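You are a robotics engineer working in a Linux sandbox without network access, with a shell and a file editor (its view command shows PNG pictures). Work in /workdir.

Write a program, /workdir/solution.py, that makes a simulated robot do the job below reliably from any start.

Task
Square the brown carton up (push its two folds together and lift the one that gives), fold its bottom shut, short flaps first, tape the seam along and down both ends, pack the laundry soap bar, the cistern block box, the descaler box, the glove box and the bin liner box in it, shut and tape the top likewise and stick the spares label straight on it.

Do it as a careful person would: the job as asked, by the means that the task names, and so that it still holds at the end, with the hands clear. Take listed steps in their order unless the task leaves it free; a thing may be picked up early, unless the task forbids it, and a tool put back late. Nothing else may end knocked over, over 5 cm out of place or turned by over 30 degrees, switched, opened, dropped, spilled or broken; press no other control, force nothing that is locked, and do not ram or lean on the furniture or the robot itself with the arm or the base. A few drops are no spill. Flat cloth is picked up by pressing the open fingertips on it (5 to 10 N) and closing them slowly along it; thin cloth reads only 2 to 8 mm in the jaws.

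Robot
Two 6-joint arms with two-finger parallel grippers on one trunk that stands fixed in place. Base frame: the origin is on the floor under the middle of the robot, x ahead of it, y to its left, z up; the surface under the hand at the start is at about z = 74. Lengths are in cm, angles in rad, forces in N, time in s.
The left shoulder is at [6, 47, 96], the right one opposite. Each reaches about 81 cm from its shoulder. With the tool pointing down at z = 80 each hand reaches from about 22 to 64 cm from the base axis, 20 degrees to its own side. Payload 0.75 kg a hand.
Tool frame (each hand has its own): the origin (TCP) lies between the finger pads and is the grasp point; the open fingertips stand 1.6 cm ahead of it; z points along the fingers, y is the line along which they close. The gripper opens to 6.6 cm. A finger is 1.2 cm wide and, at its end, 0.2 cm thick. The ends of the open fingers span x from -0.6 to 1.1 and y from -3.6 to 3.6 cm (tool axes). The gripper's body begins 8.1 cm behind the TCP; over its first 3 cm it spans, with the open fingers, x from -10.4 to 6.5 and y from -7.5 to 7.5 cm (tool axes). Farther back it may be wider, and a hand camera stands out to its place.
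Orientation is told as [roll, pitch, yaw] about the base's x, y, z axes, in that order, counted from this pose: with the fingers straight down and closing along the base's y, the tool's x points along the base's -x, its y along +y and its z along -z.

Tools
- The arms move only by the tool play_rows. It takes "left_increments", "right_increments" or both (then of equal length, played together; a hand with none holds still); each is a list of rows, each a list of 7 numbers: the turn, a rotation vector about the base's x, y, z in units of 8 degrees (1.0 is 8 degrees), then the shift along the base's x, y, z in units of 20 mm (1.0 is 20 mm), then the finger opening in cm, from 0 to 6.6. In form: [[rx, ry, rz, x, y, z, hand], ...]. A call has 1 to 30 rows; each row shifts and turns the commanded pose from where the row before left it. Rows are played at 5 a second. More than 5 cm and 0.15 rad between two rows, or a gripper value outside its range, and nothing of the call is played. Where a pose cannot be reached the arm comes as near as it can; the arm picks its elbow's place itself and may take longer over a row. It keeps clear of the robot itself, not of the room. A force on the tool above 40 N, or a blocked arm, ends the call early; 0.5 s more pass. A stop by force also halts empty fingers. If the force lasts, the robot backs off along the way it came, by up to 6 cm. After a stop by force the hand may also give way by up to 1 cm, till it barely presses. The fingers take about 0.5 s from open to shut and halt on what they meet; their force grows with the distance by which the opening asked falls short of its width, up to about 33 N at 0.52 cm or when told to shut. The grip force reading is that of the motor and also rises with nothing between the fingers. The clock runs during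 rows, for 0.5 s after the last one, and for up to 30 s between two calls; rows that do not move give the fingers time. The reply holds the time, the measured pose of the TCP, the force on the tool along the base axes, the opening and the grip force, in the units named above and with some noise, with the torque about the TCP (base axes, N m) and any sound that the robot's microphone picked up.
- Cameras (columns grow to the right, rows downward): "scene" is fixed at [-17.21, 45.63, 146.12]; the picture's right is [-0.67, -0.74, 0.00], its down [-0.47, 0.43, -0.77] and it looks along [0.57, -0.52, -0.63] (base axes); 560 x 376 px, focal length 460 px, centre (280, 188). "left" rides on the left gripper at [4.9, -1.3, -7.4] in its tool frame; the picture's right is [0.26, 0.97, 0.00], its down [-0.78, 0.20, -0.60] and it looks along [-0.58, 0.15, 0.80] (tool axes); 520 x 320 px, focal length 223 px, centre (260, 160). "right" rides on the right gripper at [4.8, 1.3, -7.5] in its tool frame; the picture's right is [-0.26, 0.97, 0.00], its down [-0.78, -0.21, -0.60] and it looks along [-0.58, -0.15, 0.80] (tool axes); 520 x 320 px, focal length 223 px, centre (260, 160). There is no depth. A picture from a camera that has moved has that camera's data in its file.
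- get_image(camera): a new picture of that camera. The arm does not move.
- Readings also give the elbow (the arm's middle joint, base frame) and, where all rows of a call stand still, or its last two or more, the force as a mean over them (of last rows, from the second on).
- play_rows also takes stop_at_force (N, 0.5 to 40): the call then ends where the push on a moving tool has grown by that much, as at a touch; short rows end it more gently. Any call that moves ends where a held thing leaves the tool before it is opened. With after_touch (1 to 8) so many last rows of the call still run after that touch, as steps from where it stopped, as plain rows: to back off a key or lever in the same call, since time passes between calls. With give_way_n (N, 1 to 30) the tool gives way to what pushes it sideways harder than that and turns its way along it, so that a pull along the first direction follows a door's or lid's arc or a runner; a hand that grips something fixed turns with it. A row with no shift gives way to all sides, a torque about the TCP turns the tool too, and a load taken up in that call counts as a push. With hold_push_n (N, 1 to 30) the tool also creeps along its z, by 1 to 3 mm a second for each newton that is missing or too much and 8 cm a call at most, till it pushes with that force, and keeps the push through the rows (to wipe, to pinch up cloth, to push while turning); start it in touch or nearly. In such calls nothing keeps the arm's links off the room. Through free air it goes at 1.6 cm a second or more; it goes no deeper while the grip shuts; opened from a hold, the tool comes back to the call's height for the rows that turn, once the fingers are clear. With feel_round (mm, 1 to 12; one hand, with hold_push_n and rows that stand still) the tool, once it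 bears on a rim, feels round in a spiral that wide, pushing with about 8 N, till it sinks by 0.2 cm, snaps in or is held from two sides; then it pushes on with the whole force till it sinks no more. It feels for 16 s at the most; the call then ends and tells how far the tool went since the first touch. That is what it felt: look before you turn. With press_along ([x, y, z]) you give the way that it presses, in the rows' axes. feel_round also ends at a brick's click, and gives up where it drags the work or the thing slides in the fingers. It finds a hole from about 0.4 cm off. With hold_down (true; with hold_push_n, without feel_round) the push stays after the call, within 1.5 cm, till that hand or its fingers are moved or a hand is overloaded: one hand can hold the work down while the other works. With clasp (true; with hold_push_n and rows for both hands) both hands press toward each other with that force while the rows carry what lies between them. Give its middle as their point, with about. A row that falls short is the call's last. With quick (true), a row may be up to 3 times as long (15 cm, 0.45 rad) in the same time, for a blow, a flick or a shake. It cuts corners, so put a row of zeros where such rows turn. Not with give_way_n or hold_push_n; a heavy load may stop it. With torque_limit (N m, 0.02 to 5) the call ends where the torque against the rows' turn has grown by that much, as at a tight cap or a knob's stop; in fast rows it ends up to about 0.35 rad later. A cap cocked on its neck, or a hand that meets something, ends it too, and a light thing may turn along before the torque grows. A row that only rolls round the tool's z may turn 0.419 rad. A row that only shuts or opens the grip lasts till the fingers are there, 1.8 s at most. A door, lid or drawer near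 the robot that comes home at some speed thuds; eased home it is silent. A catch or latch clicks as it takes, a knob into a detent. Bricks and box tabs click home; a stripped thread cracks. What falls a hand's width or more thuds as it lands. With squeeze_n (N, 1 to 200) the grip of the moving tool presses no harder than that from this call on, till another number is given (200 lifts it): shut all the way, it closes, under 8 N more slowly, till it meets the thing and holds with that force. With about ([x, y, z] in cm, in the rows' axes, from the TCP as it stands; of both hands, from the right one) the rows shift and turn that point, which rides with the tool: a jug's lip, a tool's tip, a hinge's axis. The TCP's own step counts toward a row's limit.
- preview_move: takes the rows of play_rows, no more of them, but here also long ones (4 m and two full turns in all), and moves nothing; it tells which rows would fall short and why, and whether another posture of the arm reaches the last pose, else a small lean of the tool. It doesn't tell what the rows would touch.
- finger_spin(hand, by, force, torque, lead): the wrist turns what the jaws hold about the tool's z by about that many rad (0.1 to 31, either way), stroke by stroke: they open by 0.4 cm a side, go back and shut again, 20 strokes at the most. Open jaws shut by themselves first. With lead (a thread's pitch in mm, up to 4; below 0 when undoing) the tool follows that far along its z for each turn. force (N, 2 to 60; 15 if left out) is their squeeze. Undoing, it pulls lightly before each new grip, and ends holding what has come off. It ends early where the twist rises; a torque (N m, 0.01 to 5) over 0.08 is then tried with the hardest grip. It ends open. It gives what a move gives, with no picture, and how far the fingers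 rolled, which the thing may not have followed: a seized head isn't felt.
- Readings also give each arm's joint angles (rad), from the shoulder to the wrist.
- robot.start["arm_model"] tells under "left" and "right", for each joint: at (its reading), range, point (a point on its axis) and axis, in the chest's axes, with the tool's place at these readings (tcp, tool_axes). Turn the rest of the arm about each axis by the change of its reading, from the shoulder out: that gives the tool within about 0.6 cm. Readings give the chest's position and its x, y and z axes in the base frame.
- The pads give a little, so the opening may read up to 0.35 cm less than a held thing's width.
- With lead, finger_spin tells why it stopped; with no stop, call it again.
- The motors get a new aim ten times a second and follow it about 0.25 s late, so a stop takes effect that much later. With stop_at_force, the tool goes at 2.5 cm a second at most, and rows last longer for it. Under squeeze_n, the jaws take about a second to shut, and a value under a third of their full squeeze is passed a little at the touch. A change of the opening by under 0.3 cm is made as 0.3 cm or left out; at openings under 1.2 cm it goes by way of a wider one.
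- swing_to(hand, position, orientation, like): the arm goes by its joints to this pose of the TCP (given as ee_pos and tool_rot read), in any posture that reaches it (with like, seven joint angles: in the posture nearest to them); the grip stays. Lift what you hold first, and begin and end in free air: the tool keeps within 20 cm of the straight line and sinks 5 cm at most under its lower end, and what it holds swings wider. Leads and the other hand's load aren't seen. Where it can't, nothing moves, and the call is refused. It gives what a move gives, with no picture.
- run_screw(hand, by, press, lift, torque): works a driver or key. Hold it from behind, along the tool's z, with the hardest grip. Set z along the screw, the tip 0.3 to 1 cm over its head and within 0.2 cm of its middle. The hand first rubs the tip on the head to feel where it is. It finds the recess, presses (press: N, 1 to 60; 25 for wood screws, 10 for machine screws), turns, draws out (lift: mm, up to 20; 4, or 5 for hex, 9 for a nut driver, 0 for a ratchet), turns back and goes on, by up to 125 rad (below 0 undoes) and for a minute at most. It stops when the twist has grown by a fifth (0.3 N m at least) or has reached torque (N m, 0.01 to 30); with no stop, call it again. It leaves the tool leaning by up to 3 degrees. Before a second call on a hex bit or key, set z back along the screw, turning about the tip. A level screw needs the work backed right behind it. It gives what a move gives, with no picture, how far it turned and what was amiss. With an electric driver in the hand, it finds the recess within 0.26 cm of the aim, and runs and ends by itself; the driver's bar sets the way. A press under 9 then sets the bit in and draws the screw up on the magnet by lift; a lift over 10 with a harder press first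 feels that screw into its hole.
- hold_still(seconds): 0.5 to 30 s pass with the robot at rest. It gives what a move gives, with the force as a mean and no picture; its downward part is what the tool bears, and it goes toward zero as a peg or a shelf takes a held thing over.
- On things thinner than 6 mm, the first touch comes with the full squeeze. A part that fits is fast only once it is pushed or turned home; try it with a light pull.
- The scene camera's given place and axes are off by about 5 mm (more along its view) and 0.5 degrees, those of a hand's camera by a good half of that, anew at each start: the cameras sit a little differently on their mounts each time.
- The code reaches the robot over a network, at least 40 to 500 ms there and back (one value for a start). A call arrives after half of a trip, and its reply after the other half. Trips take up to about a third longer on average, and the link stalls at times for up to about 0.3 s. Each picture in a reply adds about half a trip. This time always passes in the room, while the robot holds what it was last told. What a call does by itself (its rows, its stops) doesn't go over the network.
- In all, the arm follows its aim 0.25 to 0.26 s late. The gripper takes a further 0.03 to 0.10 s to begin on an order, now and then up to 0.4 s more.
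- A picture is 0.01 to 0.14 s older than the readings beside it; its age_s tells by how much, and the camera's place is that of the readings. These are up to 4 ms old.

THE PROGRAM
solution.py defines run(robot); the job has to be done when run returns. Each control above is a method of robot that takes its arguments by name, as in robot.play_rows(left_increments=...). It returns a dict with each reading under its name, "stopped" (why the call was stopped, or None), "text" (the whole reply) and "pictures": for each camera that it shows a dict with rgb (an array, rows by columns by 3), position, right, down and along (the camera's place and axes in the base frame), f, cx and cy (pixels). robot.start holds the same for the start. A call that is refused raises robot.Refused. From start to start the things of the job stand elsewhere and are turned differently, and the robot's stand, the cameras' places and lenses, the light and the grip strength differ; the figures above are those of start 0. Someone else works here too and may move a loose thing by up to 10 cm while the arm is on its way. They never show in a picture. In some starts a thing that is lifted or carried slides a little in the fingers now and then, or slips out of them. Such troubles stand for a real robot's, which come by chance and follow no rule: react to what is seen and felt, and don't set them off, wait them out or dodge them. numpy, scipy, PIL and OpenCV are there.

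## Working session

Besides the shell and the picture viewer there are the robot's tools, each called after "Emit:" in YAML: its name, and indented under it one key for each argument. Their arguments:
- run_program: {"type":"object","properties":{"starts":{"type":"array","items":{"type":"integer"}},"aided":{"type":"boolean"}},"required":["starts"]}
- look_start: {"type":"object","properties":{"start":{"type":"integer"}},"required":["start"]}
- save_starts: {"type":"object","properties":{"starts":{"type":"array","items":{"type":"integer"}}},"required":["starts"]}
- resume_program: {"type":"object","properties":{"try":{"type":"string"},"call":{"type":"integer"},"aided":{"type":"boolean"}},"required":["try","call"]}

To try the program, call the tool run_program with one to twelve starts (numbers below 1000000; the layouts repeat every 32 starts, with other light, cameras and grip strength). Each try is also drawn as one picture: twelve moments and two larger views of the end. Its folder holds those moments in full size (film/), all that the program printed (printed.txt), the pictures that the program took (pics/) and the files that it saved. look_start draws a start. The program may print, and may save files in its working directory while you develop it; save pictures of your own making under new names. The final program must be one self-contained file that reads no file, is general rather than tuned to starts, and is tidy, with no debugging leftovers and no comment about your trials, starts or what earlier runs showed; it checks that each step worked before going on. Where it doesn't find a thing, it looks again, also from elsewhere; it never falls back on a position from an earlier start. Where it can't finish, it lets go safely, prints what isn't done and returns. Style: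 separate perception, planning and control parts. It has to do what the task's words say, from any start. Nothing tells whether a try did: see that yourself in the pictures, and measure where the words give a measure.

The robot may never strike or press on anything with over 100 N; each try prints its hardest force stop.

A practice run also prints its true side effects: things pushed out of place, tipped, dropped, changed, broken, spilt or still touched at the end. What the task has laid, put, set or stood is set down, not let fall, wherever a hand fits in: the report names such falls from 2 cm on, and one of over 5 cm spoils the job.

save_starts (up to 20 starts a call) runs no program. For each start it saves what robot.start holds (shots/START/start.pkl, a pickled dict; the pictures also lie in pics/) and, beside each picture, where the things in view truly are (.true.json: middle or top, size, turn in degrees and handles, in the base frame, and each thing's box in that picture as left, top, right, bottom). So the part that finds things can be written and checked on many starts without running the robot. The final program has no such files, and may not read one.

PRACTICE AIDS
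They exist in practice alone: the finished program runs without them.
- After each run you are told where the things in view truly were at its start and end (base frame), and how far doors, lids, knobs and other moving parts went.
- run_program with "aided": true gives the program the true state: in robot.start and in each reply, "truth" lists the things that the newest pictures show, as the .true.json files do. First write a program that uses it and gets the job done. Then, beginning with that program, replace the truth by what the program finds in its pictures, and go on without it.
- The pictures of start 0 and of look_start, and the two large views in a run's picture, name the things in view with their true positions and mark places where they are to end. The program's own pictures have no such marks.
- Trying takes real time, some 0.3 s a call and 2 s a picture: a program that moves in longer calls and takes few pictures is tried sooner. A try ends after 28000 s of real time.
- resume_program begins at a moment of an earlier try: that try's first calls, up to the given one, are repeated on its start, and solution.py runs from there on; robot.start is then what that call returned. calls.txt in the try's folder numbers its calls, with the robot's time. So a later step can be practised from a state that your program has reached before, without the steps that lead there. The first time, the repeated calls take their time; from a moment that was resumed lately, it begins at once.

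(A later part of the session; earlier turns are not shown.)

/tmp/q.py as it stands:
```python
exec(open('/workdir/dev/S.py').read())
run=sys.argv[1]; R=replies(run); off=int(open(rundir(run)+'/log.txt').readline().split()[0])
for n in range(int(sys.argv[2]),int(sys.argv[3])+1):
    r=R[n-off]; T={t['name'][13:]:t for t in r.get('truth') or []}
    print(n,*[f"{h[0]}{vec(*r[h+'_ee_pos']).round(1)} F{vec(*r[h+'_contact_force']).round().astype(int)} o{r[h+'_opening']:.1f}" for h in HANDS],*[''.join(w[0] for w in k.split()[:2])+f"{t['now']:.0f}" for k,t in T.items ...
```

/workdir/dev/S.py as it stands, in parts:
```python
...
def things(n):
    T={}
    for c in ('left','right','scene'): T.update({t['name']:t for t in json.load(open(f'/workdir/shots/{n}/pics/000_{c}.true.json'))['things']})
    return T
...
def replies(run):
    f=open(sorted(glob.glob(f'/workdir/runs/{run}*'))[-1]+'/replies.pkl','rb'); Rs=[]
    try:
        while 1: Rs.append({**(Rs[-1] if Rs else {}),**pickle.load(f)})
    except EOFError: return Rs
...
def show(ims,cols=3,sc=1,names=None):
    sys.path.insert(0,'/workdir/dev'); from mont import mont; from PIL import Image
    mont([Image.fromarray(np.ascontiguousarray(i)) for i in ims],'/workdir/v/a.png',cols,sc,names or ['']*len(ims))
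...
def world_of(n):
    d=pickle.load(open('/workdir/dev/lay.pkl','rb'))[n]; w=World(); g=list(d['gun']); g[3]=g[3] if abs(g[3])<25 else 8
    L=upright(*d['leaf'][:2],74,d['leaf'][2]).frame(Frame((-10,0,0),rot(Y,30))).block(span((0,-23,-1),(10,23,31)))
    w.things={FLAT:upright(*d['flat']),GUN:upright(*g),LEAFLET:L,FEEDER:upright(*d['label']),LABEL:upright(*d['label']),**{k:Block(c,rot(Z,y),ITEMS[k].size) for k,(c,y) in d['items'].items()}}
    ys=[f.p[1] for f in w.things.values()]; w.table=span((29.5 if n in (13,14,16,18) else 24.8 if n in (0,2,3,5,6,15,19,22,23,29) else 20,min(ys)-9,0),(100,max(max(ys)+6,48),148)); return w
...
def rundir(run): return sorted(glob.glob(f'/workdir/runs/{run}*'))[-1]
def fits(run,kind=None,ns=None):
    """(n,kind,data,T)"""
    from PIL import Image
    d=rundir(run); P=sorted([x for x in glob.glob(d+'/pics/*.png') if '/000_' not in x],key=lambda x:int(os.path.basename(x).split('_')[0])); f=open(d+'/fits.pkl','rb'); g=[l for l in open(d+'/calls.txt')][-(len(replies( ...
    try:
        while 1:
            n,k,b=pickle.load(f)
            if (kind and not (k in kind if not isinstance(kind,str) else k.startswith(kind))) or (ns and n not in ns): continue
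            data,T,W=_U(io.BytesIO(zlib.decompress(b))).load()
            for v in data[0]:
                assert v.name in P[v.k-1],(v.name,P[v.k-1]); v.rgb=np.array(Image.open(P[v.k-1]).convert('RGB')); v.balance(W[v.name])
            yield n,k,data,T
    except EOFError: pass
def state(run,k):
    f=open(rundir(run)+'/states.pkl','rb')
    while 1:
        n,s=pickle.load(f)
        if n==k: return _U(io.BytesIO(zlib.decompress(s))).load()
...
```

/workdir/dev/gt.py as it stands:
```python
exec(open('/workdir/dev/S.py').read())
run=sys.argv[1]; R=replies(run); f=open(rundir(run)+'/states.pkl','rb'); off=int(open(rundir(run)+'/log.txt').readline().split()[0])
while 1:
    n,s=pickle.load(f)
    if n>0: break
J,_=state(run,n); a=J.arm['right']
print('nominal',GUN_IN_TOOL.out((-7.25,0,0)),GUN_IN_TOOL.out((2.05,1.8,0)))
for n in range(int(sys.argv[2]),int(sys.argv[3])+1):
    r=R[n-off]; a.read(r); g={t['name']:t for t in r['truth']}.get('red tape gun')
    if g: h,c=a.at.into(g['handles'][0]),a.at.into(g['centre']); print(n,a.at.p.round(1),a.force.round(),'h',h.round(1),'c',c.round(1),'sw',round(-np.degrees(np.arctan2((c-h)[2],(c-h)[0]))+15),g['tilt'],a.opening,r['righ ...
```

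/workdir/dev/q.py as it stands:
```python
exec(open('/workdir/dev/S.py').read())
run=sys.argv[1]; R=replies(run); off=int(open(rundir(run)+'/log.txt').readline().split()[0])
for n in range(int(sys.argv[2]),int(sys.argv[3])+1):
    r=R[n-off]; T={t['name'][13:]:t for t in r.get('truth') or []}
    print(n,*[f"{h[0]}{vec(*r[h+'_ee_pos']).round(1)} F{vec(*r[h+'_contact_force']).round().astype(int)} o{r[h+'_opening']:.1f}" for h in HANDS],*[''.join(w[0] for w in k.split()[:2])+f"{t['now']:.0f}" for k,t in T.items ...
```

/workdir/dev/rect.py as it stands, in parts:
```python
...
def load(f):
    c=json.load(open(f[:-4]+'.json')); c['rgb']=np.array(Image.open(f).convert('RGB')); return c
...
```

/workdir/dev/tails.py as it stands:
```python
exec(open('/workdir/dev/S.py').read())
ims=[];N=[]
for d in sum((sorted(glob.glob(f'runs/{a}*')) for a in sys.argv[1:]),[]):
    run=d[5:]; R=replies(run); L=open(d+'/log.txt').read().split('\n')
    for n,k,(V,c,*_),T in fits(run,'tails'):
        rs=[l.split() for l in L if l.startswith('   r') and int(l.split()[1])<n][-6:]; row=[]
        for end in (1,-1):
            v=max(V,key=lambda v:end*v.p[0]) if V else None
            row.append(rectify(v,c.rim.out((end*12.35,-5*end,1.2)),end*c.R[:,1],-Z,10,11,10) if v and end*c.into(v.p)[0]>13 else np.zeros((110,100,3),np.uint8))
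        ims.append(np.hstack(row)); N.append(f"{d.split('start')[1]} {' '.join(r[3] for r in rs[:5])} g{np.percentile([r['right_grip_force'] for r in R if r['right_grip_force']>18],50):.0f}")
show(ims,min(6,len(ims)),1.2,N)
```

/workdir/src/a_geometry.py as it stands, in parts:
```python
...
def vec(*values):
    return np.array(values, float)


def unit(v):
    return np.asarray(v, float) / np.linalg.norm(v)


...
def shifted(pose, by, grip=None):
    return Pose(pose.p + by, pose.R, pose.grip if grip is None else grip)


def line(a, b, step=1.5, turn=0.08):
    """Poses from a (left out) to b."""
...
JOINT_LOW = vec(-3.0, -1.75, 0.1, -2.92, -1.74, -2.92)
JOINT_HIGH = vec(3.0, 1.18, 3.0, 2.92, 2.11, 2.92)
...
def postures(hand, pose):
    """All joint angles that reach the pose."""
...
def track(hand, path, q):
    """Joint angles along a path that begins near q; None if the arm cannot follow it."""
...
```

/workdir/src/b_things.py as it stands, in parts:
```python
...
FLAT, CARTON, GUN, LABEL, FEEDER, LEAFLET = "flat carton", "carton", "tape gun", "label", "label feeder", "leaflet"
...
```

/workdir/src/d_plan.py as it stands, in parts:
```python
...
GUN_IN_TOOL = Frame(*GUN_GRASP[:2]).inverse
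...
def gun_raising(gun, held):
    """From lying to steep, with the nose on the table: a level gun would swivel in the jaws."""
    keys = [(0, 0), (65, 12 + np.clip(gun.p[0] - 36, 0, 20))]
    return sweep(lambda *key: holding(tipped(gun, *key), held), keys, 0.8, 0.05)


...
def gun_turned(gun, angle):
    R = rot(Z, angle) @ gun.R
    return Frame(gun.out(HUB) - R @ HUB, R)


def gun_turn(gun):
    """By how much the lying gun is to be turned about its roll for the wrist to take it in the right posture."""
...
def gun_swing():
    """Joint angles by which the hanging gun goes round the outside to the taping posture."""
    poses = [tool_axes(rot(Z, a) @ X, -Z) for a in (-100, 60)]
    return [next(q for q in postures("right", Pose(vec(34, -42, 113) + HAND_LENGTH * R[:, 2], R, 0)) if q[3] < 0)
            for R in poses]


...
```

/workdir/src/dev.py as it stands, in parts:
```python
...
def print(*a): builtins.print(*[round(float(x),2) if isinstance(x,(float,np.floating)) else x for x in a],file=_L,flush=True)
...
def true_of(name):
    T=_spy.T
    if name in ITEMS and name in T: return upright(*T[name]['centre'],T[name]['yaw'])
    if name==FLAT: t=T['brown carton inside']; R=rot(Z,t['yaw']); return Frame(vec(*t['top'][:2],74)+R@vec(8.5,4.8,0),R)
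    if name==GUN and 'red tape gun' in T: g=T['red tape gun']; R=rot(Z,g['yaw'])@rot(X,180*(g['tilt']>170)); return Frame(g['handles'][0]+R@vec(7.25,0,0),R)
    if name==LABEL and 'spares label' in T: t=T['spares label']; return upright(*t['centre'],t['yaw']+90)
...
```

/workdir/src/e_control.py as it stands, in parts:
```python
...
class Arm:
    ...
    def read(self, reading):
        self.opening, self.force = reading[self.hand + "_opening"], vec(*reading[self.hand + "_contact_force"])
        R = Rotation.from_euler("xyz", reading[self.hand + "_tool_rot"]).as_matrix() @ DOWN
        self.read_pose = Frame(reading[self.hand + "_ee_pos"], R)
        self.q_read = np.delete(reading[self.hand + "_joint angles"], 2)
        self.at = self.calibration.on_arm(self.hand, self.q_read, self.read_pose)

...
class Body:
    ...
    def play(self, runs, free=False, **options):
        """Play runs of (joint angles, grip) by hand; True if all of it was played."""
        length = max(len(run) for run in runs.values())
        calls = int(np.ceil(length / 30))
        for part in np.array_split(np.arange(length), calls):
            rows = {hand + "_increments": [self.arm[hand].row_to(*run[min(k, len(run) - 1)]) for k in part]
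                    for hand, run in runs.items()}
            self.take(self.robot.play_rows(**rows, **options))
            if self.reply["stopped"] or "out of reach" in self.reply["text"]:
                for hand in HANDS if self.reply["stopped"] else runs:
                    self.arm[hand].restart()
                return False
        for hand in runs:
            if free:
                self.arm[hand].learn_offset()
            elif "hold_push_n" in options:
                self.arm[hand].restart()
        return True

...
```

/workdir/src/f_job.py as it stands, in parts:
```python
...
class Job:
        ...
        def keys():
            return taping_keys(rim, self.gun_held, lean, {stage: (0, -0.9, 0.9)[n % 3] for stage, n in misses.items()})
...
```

```bash
cd /workdir && export OMP_NUM_THREADS=1 && grep -n "def world_of" -A16 dev/S.py; python3 - <<'E'
exec(open('/workdir/dev/S.py').read())
S=pickle.load(open(sorted(glob.glob('shots/*/start.pkl'))[0],'rb')); print([j['range'] for j in S['arm_model']['right']['joints']] if 'joints' in S['arm_model']['right'] else S['arm_model']['right'].keys())
G=[world_of(n).things[GUN] for n in range(32)]; T=[gun_turn(g) for g in G]
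LO,HI=JOINT_LOW.copy(),JOINT_HIGH.copy(); JOINT_LOW[3:]=-3.2; JOINT_HIGH[3:]=3.2
for n,(g,t) in enumerate(zip(G,T)):
    g2=gun_turned(g,t); P=gun_raising(g2,GUN_IN_TOOL); P2=P+line(P[-1],shifted(P[-1],8*Z))
    q=[q for q in postures('right',P[0]) if q[5]>0 and q[4]>0][0]; r=np.array(track('right',P2,q))
    print(n,g.p[:2].round(),round(g.yaw),t,r[0,3:].round(2),r[len(P)-1,3:].round(2),r[-1,3:].round(2),'max',r[:,3:].max(0).round(2))
print(gun_swing())
E
```

```text
78:def world_of(n):
79-    d=pickle.load(open('/workdir/dev/lay.pkl','rb'))[n]; w=World(); g=list(d['gun']); g[3]=g[3] if abs(g[3])<25 else 8
80-    L=upright(*d['leaf'][:2],74,d['leaf'][2]).frame(Frame((-10,0,0),rot(Y,30))).block(span((0,-23,-1),(10,23,31)))
81-    w.things={FLAT:upright(*d['flat']),GUN:upright(*g),LEAFLET:L,FEEDER:upright(*d['label']),LABEL:upright(*d['label']),**{k:Block(c,rot(Z,y),ITEMS[k].size) for k,(c,y) in d['items'].items()}}
82-    ys=[f.p[1] for f in w.things.values()]; w.table=span((29.5 if n in (13,14,16,18) else 24.8 if n in (0,2,3,5,6,15,19,22,23,29) else 20,min(ys)-9,0),(100,max(max(ys)+6,48),148)); return w
83-def world_map(w,extra=(),s=3):
84-    im=np.full((75*s,135*s,3),255,np.uint8); px=lambda P:np.round(np.c_[(58-P[:,1])*s,(85-P[:,0])*s]).astype(np.int32)
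85-    for P,c in extra:
86-        for p in px(P[P[:,2]<78.5]): cv2.circle(im,p.tolist(),0,c)
87-    for k in w.things:
88-        for b in w.bulk(k):
89-            H=cv2.convexHull(px(b.surface(50))); cv2.fillPoly(im,[H],COL[k]) if k in COL else cv2.polylines(im,[H],True,(150,90,30) if k==FLAT else (200,0,0) if k==GUN else (0,0,0))
90-    return im
91-def why(w,x): return f'[f{x.freedom:.2f} h{x.headroom:.1f} '+' '.join(f'{k[:7]}{x.gap(B):.1f}' for k,B in [('plat',[PLATFORM])]+[(k,w.bulk(k)) for k in w.things if k not in x.ignore] if x.gap(B)<1.3)+']'
92-def hh(hand,path,other,opose):
93-    """least gap between two arms"""
94-    qo=max(postures(other,opose),key=lambda q:q[4]); c,r=body_balls(other,qo,opose.grip); g=[]
dict_keys(['at', 'range', 'point', 'axis', 'slides', 'tcp', 'tool_axes'])
0 [ 44. -52.] 0 15 [0.37 0.36 2.29] [-0.3   1.87  2.8 ] [-0.33  2.08  2.73] max [0.37 2.08 2.8 ]
1 [ 49. -59.] 8 0 [0.29 0.45 2.41] [-0.32  1.89  2.77] [-0.35  2.1   2.69] max [0.29 2.1  2.78]
2 [ 44. -52.] 2 15 [0.39 0.36 2.25] [-0.31  1.86  2.79] [-0.34  2.07  2.71] max [0.39 2.07 2.79]
3 [ 47. -54.] -9 21 [0.32 0.42 2.36] [-0.32  1.88  2.77] [-0.35  2.08  2.7 ] max [0.32 2.08 2.78]
4 [ 48. -58.] 8 0 [0.28 0.42 2.45] [-0.29  1.89  2.81] [-0.32  2.1   2.73] max [0.28 2.1  2.81]
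5 [ 46. -45.] -2 27 [0.34 0.4  2.31] [-0.33  1.85  2.77] [-0.36  2.06  2.69] max [0.34 2.06 2.77]
6 [ 45. -52.] 2 15 [0.37 0.38 2.26] [-0.33  1.86  2.77] [-0.36  2.07  2.69] max [0.37 2.07 2.77]
7 [ 37. -56.] 13 0 [0.63 0.27 1.91] [-0.29  1.87  2.81] [-0.32  2.08  2.74] max [0.63 2.08 2.81]
8 [ 41. -61.] 4 0 [0.42 0.33 2.23] [-0.28  1.91  2.81] [-0.31  2.12  2.74] max [0.42 2.12 2.81]
9 [ 40. -55.] 0 13 [0.49 0.32 2.09] [-0.31  1.87  2.79] [-0.34  2.08  2.71] max [0.49 2.08 2.79]
10 [ 42. -62.] 2 0 [0.38 0.35 2.28] [-0.29  1.92  2.81] [-0.32  2.13  2.74] max [0.38 2.13 2.81]
11 [ 33. -51.] 1 19 [0.79 0.24 1.66] [-0.3   1.82  2.81] [-0.32  2.04  2.74] max [0.79 2.04 2.81]
12 [ 36. -59.] 12 0 [0.63 0.3  1.8 ] [-0.33  1.87  2.76] [-0.37  2.08  2.68] max [0.63 2.08 2.76]
13 [ 56. -49.] -20 35 [0.19 0.6  2.57] [-0.33  1.9   2.76] [-0.36  2.1   2.68] max [0.19 2.1  2.77]
14 [ 46. -53.] -12 25 [0.32 0.41 2.35] [-0.32  1.87  2.78] [-0.35  2.08  2.7 ] max [0.32 2.08 2.78]
15 [ 44. -60.] 19 0 [0.44 0.44 1.98] [-0.44  1.82  2.63] [-0.48  2.02  2.53] max [0.44 2.02 2.63]
16 [ 54. -63.] 4 0 [0.21 0.56 2.53] [-0.33  1.91  2.75] [-0.37  2.12  2.67] max [0.21 2.12 2.76]
17 [ 40. -53.] 0 15 [0.49 0.31 2.1 ] [-0.3   1.87  2.8 ] [-0.33  2.08  2.73] max [0.49 2.08 2.8 ]
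18 [ 46. -49.] 1 19 [0.34 0.4  2.32] [-0.32  1.86  2.78] [-0.35  2.07  2.7 ] max [0.34 2.07 2.78]
19 [ 45. -61.] 2 0 [0.32 0.38 2.4 ] [-0.28  1.92  2.82] [-0.31  2.13  2.75] max [0.32 2.13 2.82]
20 [ 40. -50.] -8 27 [0.49 0.32 2.09] [-0.32  1.85  2.78] [-0.35  2.07  2.71] max [0.49 2.07 2.78]
21 [ 42. -54.] 0 13 [0.42 0.33 2.21] [-0.3   1.87  2.8 ] [-0.33  2.08  2.73] max [0.42 2.08 2.8 ]
22 [ 40. -45.] 0 27 [0.48 0.31 2.12] [-0.3   1.85  2.8 ] [-0.33  2.06  2.73] max [0.48 2.06 2.8 ]
23 [ 52. -62.] 8 0 [0.26 0.54 2.41] [-0.37  1.89  2.71] [-0.41  2.09  2.62] max [0.26 2.09 2.72]
24 [ 42. -55.] 8 0 [0.4  0.29 2.32] [-0.24  1.89  2.87] [-0.27  2.11  2.81] max [0.4  2.11 2.87]
25 [ 39. -56.] 2 9 [0.53 0.29 2.04] [-0.3   1.88  2.8 ] [-0.33  2.09  2.73] max [0.53 2.09 2.8 ]
26 [ 40. -63.] 19 0 [0.5  0.44 1.79] [-0.46  1.82  2.6 ] [-0.5   2.01  2.5 ] max [0.5  2.01 2.6 ]
27 [ 36. -54.] 4 11 [0.65 0.26 1.88] [-0.29  1.86  2.81] [-0.32  2.08  2.74] max [0.65 2.08 2.81]
28 [ 45. -65.] 8 0 [0.37 0.47 2.15] [-0.41  1.89  2.66] [-0.45  2.09  2.56] max [0.37 2.09 2.67]
29 [ 47. -61.] 21 0 [0.39 0.51 2.01] [-0.49  1.81  2.57] [-0.53  2.    2.46] max [0.39 2.   2.57]
30 [ 38. -61.] 3 0 [0.51 0.29 2.09] [-0.28  1.91  2.82] [-0.31  2.12  2.75] max [0.51 2.12 2.82]
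31 [ 36. -65.] 9 0 [0.55 0.38 1.79] [-0.4   1.88  2.67] [-0.44  2.08  2.57] max [0.55 2.08 2.67]
[array([ 0.18, -0.14,  2.18, -1.41,  1.88,  2.06]), array([ 0.18, -0.14,  2.18, -1.21, -0.96,  0.99])]
```

```bash
cd /workdir && export OMP_NUM_THREADS=1 && python3 - <<'E'
exec(open('/workdir/dev/S.py').read())
S=pickle.load(open(sorted(glob.glob('shots/*/start.pkl'))[0],'rb')); print(np.round(S['arm_model']['left']['range'],2).tolist())
for run,a,b in (('46',415,423),('52',396,405),('36',696,702),('54',665,670),('47',967,972)):
    R=replies('134_start'+run); C=open(rundir('134_start'+run)+'/calls.txt').read().split('\n'); print('==',run)
    for n in range(a,b+1): r=R[n]; print(n,[c for c in C if c.split()[:1]==[str(n)]][0].split()[3][:9],np.delete(r['left_joint angles'],2).round(2),np.round(r['left_ee_pos'],1),r['left_opening'],'!'*('out of reach' in r['text']))
E
sed -n 72,124p src/c_travel.py; sed -n 60,126p src/f_job.py
```

```text
[[-3.05, 3.05], [-1.82, 1.22], [0.0, 0.0], [0.03, 3.11], [-3.05, 3.05], [-1.83, 2.2], [-3.05, 3.05]]
== 46
415 play_rows [ 0.45 -0.01  2.14 -0.28  1.16  0.43] [34.  39.1 90.9] 6.57 
416 get_image [ 0.45 -0.01  2.14 -0.28  1.16  0.43] [34.  39.1 90.9] 6.57 
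417 play_rows [-0.22  0.06  2.1   0.3   1.24 -0.6 ] [34.5 47.7 90.2] 6.57 
418 get_image [-0.22  0.06  2.1   0.3   1.24 -0.6 ] [34.5 47.7 90.2] 6.57 
419 get_image [-0.22  0.06  2.1   0.3   1.24 -0.6 ] [34.5 47.7 90.2] 6.57 
420 play_rows [ 0.29 -0.17  2.72  0.94  0.03 -0.76] [33.2 38.3 85.1] 6.57 !
421 play_rows [ 0.3  -0.18  2.72  0.92  0.03 -0.74] [33.3 38.3 85.3] 6.57 !
422 play_rows [ 0.3  -0.18  2.72  0.91  0.02 -0.73] [33.3 38.3 85.4] 6.57 !
423 play_rows [ 0.3  -0.2   2.72  0.85  0.02 -0.66] [33.5 38.2 85.8] 6.57 
== 52
396 play_rows [-0.05  0.26  2.68 -0.44 -0.39  0.16] [36.  45.3 77.3] 6.58 
397 get_image [-0.05  0.26  2.68 -0.44 -0.39  0.16] [36.  45.3 77.3] 6.58 
398 play_rows [-0.05  0.27  2.68 -0.44 -0.4   0.16] [36.2 45.2 77.3] 4.33 
399 play_rows [-0.05 -0.08  2.66 -1.66 -0.18  1.41] [35.9 45.  84.3] 4.33 
400 play_rows [ 0.12 -0.03  2.44 -1.64 -0.01  1.6 ] [44.2 42.2 89.2] 4.33 !
401 play_rows [ 0.12 -0.03  2.44 -1.64 -0.01  1.6 ] [44.2 42.2 89.1] 4.33 !
402 swing_to [ 0.41  0.12  2.07 -1.23  0.24  1.48] [52.7 31.8 95.1] 4.33 
403 play_rows [ 1.14  0.56  1.11 -0.4   0.88  1.4 ] [ 37.2  -7.  100.2] 4.33 
404 play_rows [ 1.17  0.78  1.11 -0.52  0.7   1.58] [ 37.1 -10.2  88.4] 4.33 
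405 play_rows [ 1.2   1.01  0.95 -0.6   1.01  1.44] [37.2 -6.  78.4] 4.33 
== 36
696 play_rows [ 1.21  0.12  2.42 -1.7   1.05 -2.23] [34.1 21.3 93.6] 0.0 
697 play_rows [ 1.27 -0.04  2.08 -1.54  0.43 -1.84] [ 28.    4.  103.8] 0.0 
698 play_rows [ 1.28  0.06  1.96 -1.02  0.2  -1.59] [ 24.1  -1.2 102. ] 0.0 
699 play_rows [ 1.29  0.14  1.86 -0.44  0.01 -1.5 ] [ 21.4  -6.2 103.9] 0.0 !
700 swing_to [ 1.31  0.23  1.74 -0.08 -0.24 -1.06] [ 21.4 -11.1 109.1] 0.0 
701 play_rows [ 1.34  0.48  1.43  1.23 -0.88 -0.28] [ 34.2  -9.2 110.6] 0.0 
702 play_rows [ 1.36  0.62  1.27  1.95 -1.25  0.18] [34.8 -2.6 98.8] 0.0 
== 54
665 play_rows [ 0.99  0.28  2.16 -1.4   1.25 -2.3 ] [40.9 28.  93.3] 0.02 
666 play_rows [ 1.07  0.1   1.87 -1.26  0.58 -1.88] [ 39.5   7.5 104.2] 0.02 
667 play_rows [ 1.12  0.2   1.75 -0.59  0.22 -1.47] [ 32.7  -2.7 102.4] 0.02 
668 play_rows [ 1.16  0.26  1.68 -0.06  0.01 -1.32] [ 30.2  -8.  105.3] 0.02 !
669 swing_to [ 1.18  0.32  1.6   0.26 -0.21 -0.96] [ 31.  -10.9 109.5] 0.02 
670 play_rows [ 1.27  0.5   1.41  1.38 -0.82 -0.23] [ 38.   -7.5 107.6] 0.02 
== 47
967 play_rows [ 1.41  0.85  1.29  1.86 -1.15  0.48] [32.4 -5.1 86.2] 0.0 
968 play_rows [ 1.41  0.86  1.29  1.86 -1.15  0.48] [32.4 -5.2 86.2] 0.0 
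969 play_rows [ 1.4   0.86  1.29  1.86 -1.15  0.48] [32.4 -5.1 86.2] 1.49 
970 play_rows [ 1.46  0.81  1.32  2.02 -1.15  0.44] [28.1 -5.  85.5] 0.0 !
971 play_rows [ 1.46  0.8   1.31  2.01 -1.16  0.44] [28.6 -5.  86.4] 1.85 !
972 play_rows [ 1.51  0.69  1.31  2.08 -1.24  0.34] [25.6 -5.  91.7] 1.99 

def joint_steps(hand, a, b):
    """An eased run of joint angles from a (left out) to b, each step fit for a row."""
    n = 2
    while True:
        run = [a + (b - a) * (1 - np.cos(np.pi * k / n)) / 2 for k in range(n + 1)]
        poses = [forward(hand, q)[:2] for q in run]
        if np.abs(np.diff(run, axis=0)).max() < 0.2 and all(
                np.linalg.norm(u[0] - v[0]) < 3.2 and np.trace(u[1] @ v[1].T) > 1 + 2 * np.cos(0.12)
                for u, v in zip(poses, poses[1:])):
            return run[1:]
        n += 1 + n // 6


class Way:
    """Paths of the hands and the points that their load passes: how freely the arms follow them, and what is in the way."""

    def __init__(self, paths, load=(), ignore=()):
        self.freedom, self.ignore = min(ease(hand, path) for hand, path in paths), ignore
        hands = np.array([gripper_points(pose.grip) @ pose.R.T + pose.p for _, path in paths for pose in path])
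        self.headroom = hands[:, 2 * len(FINGER):, 2].min() - TABLE + 0.3
        self.points = np.vstack([*hands, *load])

    def gap(self, blocks):
        return min(block.distance(self.points).min() for block in blocks)

    def blocked_by(self, world):
        return [name for name in ITEMS if name in world.things and name not in self.ignore and self.gap(world.bulk(name)) < 1]

    def cost(self, world):
        if self.freedom < 0.03:
            return np.inf
        room = min(self.headroom, self.gap(world.obstacles([*ITEMS, *self.ignore])))
        return 0.5 * len(self.blocked_by(world)) + 10 * max(0, 0.15 - self.freedom) + 4 * max(0, 1.3 - room) ** 2


def carried(block, path):
    """The points that a block passes when it rides with the tool from a path's first pose on."""
    held = Frame(*path[0][:2]).into(block.surface())
    return [Frame(*pose[:2]).out(held) for pose in path]


def easiest(world, options, way_of):
    """The option whose way costs least, that way and its cost. Options come in the order of preference."""
    best = None
    for option in options:
        way = way_of(option)
        cost = way.cost(world)
        if best is None or cost < best[2] - 0.05:
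            best = option, way, cost
        if cost < 0.05:
            break
    return best
    # The small boxes

    def pick(self, name, grips):
        """Lift a small box by the easiest of some grips; gives that grip."""
        hand = ITEMS[name].hand
        arm = self.arm[hand]

        def grip_for(block):
            return plan_grip(self.world, name, block, grips)[0]
        item = self.approach(name, hand, lambda block: item_reach(block, *grip_for(block)))
        if np.abs(self.body.grip(hand, 0, squeeze_n=14) - item.size[1:]).min() > 0.5:
            raise Setback(f"the {name} is not between the fingers")
        arm.bear(arm.at.into(item.surface()))
        self.put_back[hand] = partial(self.set_down, name, item, grip_for(item))
        self.body.nudge(hand, 7 * Z)
        return grip_for(item)

    def set_down(self, name, spot, grip):
        hand, path = ITEMS[name].hand, [shifted(pose, 0.1 * Z, 0) for pose in item_reach(spot, *grip)]
        self.body.travel(hand, descent(path[-1], 7), [name])
        self.body.move(hand, path[-1])
        self.release(hand, OPEN)
        self.world.things[name] = spot
        self.body.move(hand, path[0]._replace(grip=OPEN))

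    def park(self, name, ways=(), depth=0):
        """Set a small box aside, off some ways and so that it can be gripped for packing."""
        hand = ITEMS[name].hand
        grip, way, _ = plan_grip(self.world, name, self.world.things[name], ANY_GRIP)
        for other in way.blocked_by(self.world) if depth < 1 else ():
            self.park(other, [way, *ways], depth + 1)
        self.body.rest(OTHER[hand])
        grip = self.pick(name, ANY_GRIP)
        self.set_down(name, plan_parking(self.world, name, grip, [*ways, *self.reserved]), grip)
        self.world.things[name] = self.eyes.glance(name, hand) or self.eyes.find(name, hand)

    def make_room(self, *ways):
        """Take the small boxes off some ways; True if any was on them."""
        blocking = [(name, way) for way in ways for name in way.blocked_by(self.world)]
        for name, way in blocking:
            if name in way.blocked_by(self.world):
                self.park(name, ways)
        return bool(blocking)

    def put_in(self, name):
        hand = ITEMS[name].hand
        self.eyes.watch()
        self.shift_carton(self.places["packing"])
        paths = packing_paths(footing(self.world.things[CARTON]), name)
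        self.body.rest(OTHER[hand])
        if plan_grip(self.world, name, self.eyes.find(name, hand), packing_grips(name))[2] > 0.4:
            self.park(name)
        self.pick(name, packing_grips(name))
        self.body.travel(hand, sum(paths.values(), []), [name])
        self.body.follow({hand: paths["in"] + paths["down"]})
        self.release(hand, paths["out"][0].grip)
        self.body.follow({hand: paths["out"]})

    def pack(self, name):
        if not self.eyes.sees_packed(name):
            self.put_in(name)
            if not self.eyes.sees_packed(name):
                raise Setback(f"the {name} is not in the carton")
        del self.world.things[name]

    # Erecting and moving the carton
```

```bash
cd /workdir && export OMP_NUM_THREADS=1 && python3 dev/tails.py 134; for d in runs/134_start*; do echo "== $d"; grep "^   r" $d/log.txt | grep -v " 16 \| -18 \| 14.3 \| -14.3 " | sed 's/\[[^]]*\] //' | awk '{$1="";$3="";print}' | paste - - - - - - - - | sed 's/\t/|/g; s/  */ /g' | cut -c1-330; done; sed -n 1,40p src/dev.py | grep -n "def \|except\|try"
```

```text
== runs/134_start32
 224 2 [13.7 1.1 -0.2]| 226 4 [0.2 0.4 1.5]| 229 6 [-10.8 0.5 1.3]| 233 2 [-13.7 -0.6 -5.6]| 574 2 [13.4 1.6 0.3]| 576 4 [0.9 1.1 1.4]| 579 5 [-10.6 1. 1.5]| 583 2 snap [-13.7 -0.8 -5.1]
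== runs/134_start33
 233 2 [13.2 0.5 0.4]| 235 3 [ 0.6 -0.6 1.4]| 238 6 [-11.1 -0.3 1.4]| 242 2 [-13.8 -1. -4.5]| 654 3 [13.6 1.3 0.9]| 656 0 [12.2 0. 1.3]| 661 3 [14.3 0.5 0.8]| 663 4 [1.6 0.1 1.4]
 666 6 [-10. 1.2 1.5]| 670 3 snap [-14. -0.6 -5.5]||||||
== runs/134_start36
 275 2 [13.6 -0.1 -0.2]| 277 3 [0.1 0. 1.5]| 280 5 [-11. -0.2 1.4]| 284 2 [-13.8 -0.7 -5.6]| 641 2 [13.5 1.7 -0. ]| 643 3 [0.3 1.3 1.5]| 646 6 [-10.6 1.3 1.5]| 650 1 snap [-13.9 -0.6 -5.3]
== runs/134_start45
 246 2 [13.4 1.4 0.6]| 248 4 [0. 0.1 1.6]| 251 6 [-11.3 0.5 1.4]| 255 2 [-13.7 -1. -4.8]||||
== runs/134_start46
 258 3 [13.2 0.6 0.1]| 260 4 [0.2 0.2 1.5]| 263 6 [-11.3 1. 1.5]| 267 2 [-13.7 -0.1 -3.6]||||
== runs/134_start47
 376 3 [13.5 0.6 0. ]| 378 4 [ 0.7 -0.1 1.4]| 381 6 [-10.6 -0.3 1.5]| 385 2 [-13.8 -0.9 -5.2]| 725 2 [13.7 1.5 0.9]| 727 1 [12.9 1.4 0.8]| 732 3 [14.9 1.3 0.5]| 734 0 [13. -0.2 0.7]
 739 0 [14.9 2.7 0.5]| 744 0 [15.5 1.9 0.8]| 749 0 [15.2 4.2 1. ]| 754 0 [15.4 3.6 0.1]| 840 2 [13.6 0.8 0.5]| 842 1 [13.1 -1.2 0.6]| 847 2 [14.9 0.7 0.5]| 849 1 [13.4 -1.8 -0.9]
 897 2 [13.6 0.9 0.3]| 899 3 [ 0.9 -0.1 1.4]| 902 5 [-10.4 0. 1.5]| 906 2 snap [-13.8 -0.9 -5.4]||||
== runs/134_start48
== runs/134_start50
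 254 4 [13. 0.5 0.7]| 256 4 [ 0.1 -0.7 1.6]| 259 -1 snap [-11.4 -1.1 1.5]| 266 3 [13.4 0.2 0. ]| 268 3 [ 0.1 -0.9 1.6]| 270 2 [-11.1 -1.7 1.5]| 277 3 [13.3 0.5 0.1]| 279 4 [ 0.3 -0.8 1.5]
 281 6 [-10.8 0. 1.5]| 285 0 [-13.7 -1.7 -4. ]| 294 2 [13.4 0.1 -0.1]| 296 4 [-0.4 0.3 1.5]| 298 5 [-11.2 0.9 1.4]| 302 2 [-13.4 -1.1 -3.7]| 642 3 [13.3 0.8 0.4]| 644 4 [ 0.5 -0.3 1.5]
 647 6 [-10.9 -0.2 1.4]| 651 3 [-13.9 -0.8 -3.6]||||||
== runs/134_start52
 231 3 [13.5 0.8 -0.3]| 233 4 [0.2 0.4 1.5]| 236 5 [-10.9 -0.3 1.4]| 240 1 [-13.7 -1.5 -6.4]||||
== runs/134_start53
 223 3 [13.4 0.9 0. ]| 225 3 [ 0. -0.1 1.5]| 228 6 [-11.1 -0.3 1.4]| 232 1 [-13.7 -1.8 -5.4]| 584 2 [13.4 0.3 0.3]| 586 4 [0.3 0.4 1.5]| 589 6 [-11.1 0.8 1.4]| 593 2 snap [-13.8 -0.9 -4.9]
== runs/134_start54
 259 2 [13.1 -0. 0.5]| 261 3 [0.2 0.3 1.5]| 264 6 [-10.8 -0.1 1.4]| 268 1 [-13.7 -1. -6.1]| 608 2 [13.1 0.6 0.5]| 610 4 [0.2 0. 1.5]| 613 6 [-11.3 0.2 1.4]| 617 1 [-13.8 -2.1 -5.4]
== runs/134_start55
6:def print(*a): builtins.print(*[round(float(x),2) if isinstance(x,(float,np.floating)) else x for x in a],file=_L,flush=True)
7:def dbg(*a): print('   .',_spy.n,*a)
10:    def persistent_id(s,o):
14:    def persistent_load(s,n): return globals()[n]
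15:def _dumps(o): f=io.BytesIO(); _P(f).dump(o); return zlib.compress(f.getvalue(),1)
19:    def __init__(s,r):
21:    def save(s): pickle.dump((s.n,_dumps((s.job,s.T))),_K); _K.flush()
22:    def note(s,o):
25:    def __getattr__(s,k):
26:        def f(**kw):
33:def pic(*cams):
35:def fr(f): return None if f is None else f'({f.p[0]:.1f} {f.p[1]:.1f} {f.yaw:.0f})'
36:def true_of(name):
```

View /workdir/v/a.png

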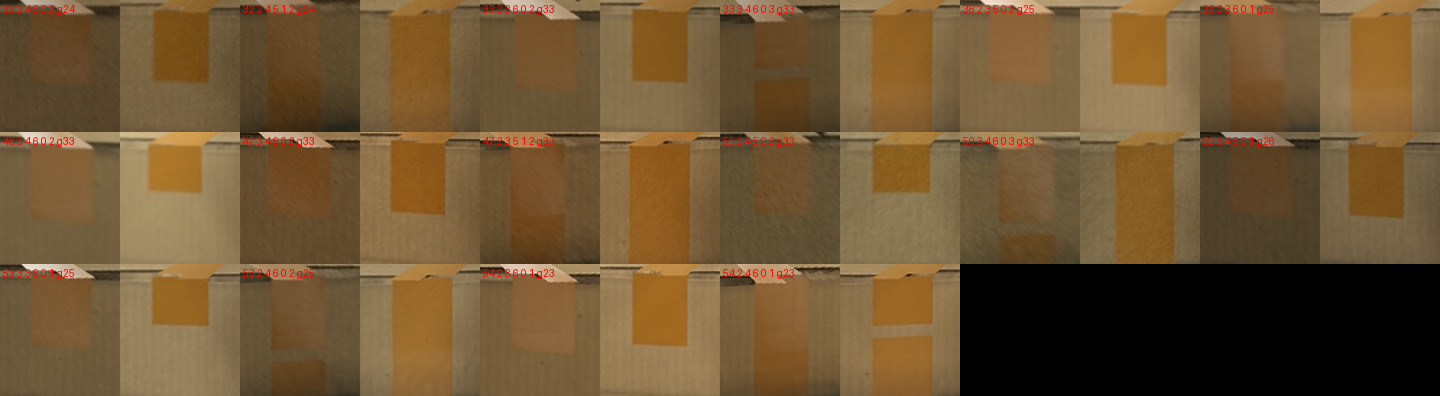

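```bash
cd /workdir && export OMP_NUM_THREADS=1 && grep "^   r" runs/134_start33/log.txt | sed -n 8,15p; grep "^   r" runs/134_start47/log.txt | sed -n '8,15p;28,31p'; python3 dev/gt.py 134_start33 653 657; python3 dev/gt.py 134_start47 724 728; python3 dev/q.py 134_start47 724 728 | cut -c1-120; sed -n 19,32p src/dev.py; python3 - <<'E'
exec(open('/workdir/dev/S.py').read())
R=replies('134_start47')
for n in range(724,729): print(n,[t['centre'] for t in R[n]['truth'] if t['name']=='brown carton'])
J,_=state('134_start33',52); L=J.world.things[LEAFLET]; print(L.p,L.R.round(2),L.size)
E
ls runs/134_start33/pics | head -40 | tr '\n' ' '
```

```text
   r 653 14.3 0  [13.9 -0.3 -4.9] [13.7  0.4 -4.7]
   r 654 13.5 3  [13.6  0.5  1.1] [13.6  1.3  0.9]
   r 656 1 0  [ 5.6 -2.3  1.6] [12.2  0.   1.3]
   r 657 16 -1 snapsnap [16.7 -1.2  6. ] [17.4  0.9  5.6]
   r 660 14.3 0  [14.  -0.1 -5.2] [14.4 -0.3 -5.1]
   r 661 13.5 3  [13.3  0.4  1.2] [14.3  0.5  0.8]
   r 663 1 4  [0.9 0.3 1.8] [1.6 0.1 1.4]
   r 666 -10.4 6  [-10.7   0.9   1.8] [-10.    1.2   1.5]
   r 724 14.3 0  [14.  -0.1 -5.2] [14.   0.3 -5.3]
   r 725 13.5 2  [13.5  0.3  1.3] [13.7  1.5  0.9]
   r 727 1 1  [ 5.7 -2.3  1.3] [12.9  1.4  0.8]
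   r 728 16 0  [16.5 -1.1  5.9] [18.1  2.4  4.9]
   r 731 14.3 0 snap [14.  -0.1 -5.1] [15.1  0.5 -5.2]
   r 732 13.5 3  [13.4  0.3  0.9] [14.9  1.3  0.5]
   r 734 1 0  [ 5.7 -0.2  1.3] [13.  -0.2  0.7]
   r 735 16 -1 snap [16.5  2.2  5.7] [17.8  2.4  4.6]
   r 839 14.3 0  [14.1 -0.  -4.8] [14.  0. -5.]
   r 840 13.5 2  [13.4  0.4  1. ] [13.6  0.8  0.5]
   r 842 1 1  [ 5.9 -2.5  1.4] [13.1 -1.2  0.6]
   r 843 16 -1 snap [16.4 -1.1  5.7] [17.5 -0.1  4.4]
nominal [-5.23  0.   -1.92] [ 3.75 -1.8   0.49]
653 [55.4 -6.7 98. ] [15.  6. -9.] h [-5.5 -0.3 -1.8] c [ 3.6 -2.   0.3] sw 2 92 2.19 33.2
654 [ 54.5  -6.3 104. ] [-0.  0. -8.] h [-5.1 -0.2 -1.9] c [ 4.  -2.1  0.4] sw 1 94 2.19 33.6
655 [ 54.4  -7.6 103.8] [17.  5. -1.] h [-5.   0.3 -2. ] c [ 3.8 -2.4  0.3] sw 1 93 2.3 32.8
656 [ 48.2  -7.3 104.3] [13.  3.  3.] h [-4.5  1.4 -2.1] c [ 3.4 -3.2  0.4] sw -2 89 2.72 32.8
657 [ 56.3  -6.5 108.9] [-13.  -4.  -6.] h [-4.8 -0.3 -2.2] c [ 4.2 -2.   0.6] sw -2 92 2.19 32.0
nominal [-5.23  0.   -1.92] [ 3.75 -1.8   0.49]
724 [56.3 -6.7 97.4] [16.  6. -8.] h [-5.7  0.1 -1.3] c [ 3.4 -1.6  0.8] sw 2 91 2.18 33.1
725 [ 55.2  -6.4 103.9] [-0. -1. -8.] h [-5.3  0.2 -1.4] c [ 3.7 -1.7  1. ] sw 0 94 2.18 33.4
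726 [ 55.3  -7.8 103.8] [17.  4.  0.] h [-5.1  0.5 -1.6] c [ 3.7 -1.9  1. ] sw -1 94 2.25 33.0
727 [ 49.   -7.7 103.7] [18.  5. -0.] h [-4.8  1.8 -1.7] c [ 3.  -2.8  1.1] sw -5 91 2.71 33.0
728 [ 57.   -6.8 108.5] [-13.  -6.  -6.] h [-4.6  0.1 -2. ] c [ 4.2 -1.6  1.3] sw -5 96 2.18 32.8
724 l[36.5 -8.9 88.6] F[ 0 -1  7] o6.5 r[56.4 -7.2 98.6] F[16  6 -8] o2.2 lt90 bt90 ft89 lw88 rt90 [60.2, 14.6, 77.7]
725 l[36.5 -9.  88.7] F[-1  1  6] o6.5 r[ 55.1  -7.  105.1] F[ 0 -1 -8] o2.2 lt90 bt90 ft89 lw88 rt90 [60.2, 14.6, 77.7]
726 l[36.5 -9.  88.7] F[-1  0  6] o6.5 r[ 55.2  -8.3 105. ] F[17  4  0] o2.2 lt90 bt90 ft89 lw88 rt90 [60.2, 14.6, 77.7]
727 l[35.6 -9.4 88.6] F[-3  0  7] o6.5 r[ 48.9  -8.1 104.8] F[18  5  0] o2.7 lt90 bt90 ft89 lw88 rt90 [60.2, 14.6, 77.7]
728 l[35.6 -9.4 88.6] F[-1  0  5] o6.5 r[ 56.7  -7.3 109.6] F[-13  -6  -6] o2.2 lt90 bt90 ft89 lw88 rt90 [60.2, 14.6, 77
    def __init__(s,r):
        global _spy; _spy=s; s.r=r; s.start=r.start; s.Refused=r.Refused; s.T={}; s.n=FROM; s.np=0; s.job=None; s.note(r.start)
    def save(s): pickle.dump((s.n,_dumps((s.job,s.T))),_K); _K.flush()
    def note(s,o):
        s.new={t['name']:dict(t,n=s.n) for t in o.get('truth') or []}; s.T.update(s.new)
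        pickle.dump({k:v for k,v in o.items() if k!='pictures'},_S); _S.flush()
    def __getattr__(s,k):
        def f(**kw):
            o=getattr(s.r,k)(**kw); s.n+=1; s.note(o); s.np+=k=='get_image'
            if k!='get_image':
                e=[l[:200] for l in o['text'].split('\n') if l and not l.startswith(('left_','right_','chest','clock','left joints','right joints','stops so')) and 'squeeze' not in l and set(l.replace(',','').split())-{'heard:','rip','snap'}]
                if e: print('  !',s.n,e)
            return o
        return f
724 [[40.4, 2.0, 79.5]]
725 [[40.4, 2.0, 79.5]]
726 [[40.4, 2.0, 79.5]]
727 [[39.1, 1.4, 79.5]]
728 [[39.1, 1.4, 79.5]]
[ 74.69 -15.86  83.92] [[ 0.87 -0.02  0.5 ]
 [ 0.02  1.    0.01]
 [-0.5   0.    0.87]] [10.85 45.54 32.85]
000_left.json 000_left.png 000_right.json 000_right.png 000_scene.json 000_scene.png 004_left.json 004_left.png 006_left.json 006_left.png 009_left.json 009_left.png 013_left.json 013_left.png 015_left.json 015_left.png 018_left.json 018_left.png 020_left.json 020_left.png 024_left.json 024_left.png 027_left.json 027_left.png 030_left.json 030_left.png 034_left.json 034_left.png 039_right.json 039_right.png 042_right.json 042_right.png 045_right.json 045_right.png 049_right.json 049_right.png 053_right.json 053_right.png 055_right.json 055_right.png 
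```

```bash
cd /workdir && export OMP_NUM_THREADS=1 && python3 - <<'E'
exec(open('/workdir/dev/S.py').read())
import json
from PIL import Image
best=[]
for run in ('134_start33','134_start53','134_start32','134_start54'):
  J,_=state(run,52); L=J.world.things[LEAFLET]
  for f in sorted(glob.glob(f'runs/{run}/pics/0[0-5]*.json')):
    j=json.load(open(f)); p=vec(*j['position']); d=L.p-p
    if unit(d)@vec(*j['along'])>0.8: best.append((np.linalg.norm(d),f))
best.sort(); print(best[:6])
show([np.array(Image.open(f[:-5]+'.png').convert('RGB')) for _,f in best[:4]],2,1.3)
E
```

```text
[(np.float64(43.644897120604696), 'runs/134_start33/pics/027_left.json'), (np.float64(43.86411776982009), 'runs/134_start33/pics/058_right.json'), (np.float64(45.380286997078464), 'runs/134_start53/pics/027_left.json'), (np.float64(45.43422878955347), 'runs/134_start53/pics/058_right.json'), (np.float64(46.50085968075154), 'runs/134_start53/pics/000_right.json'), (np.float64(47.10078933707124), 'runs/134_start32/pics/028_left.json')]
```

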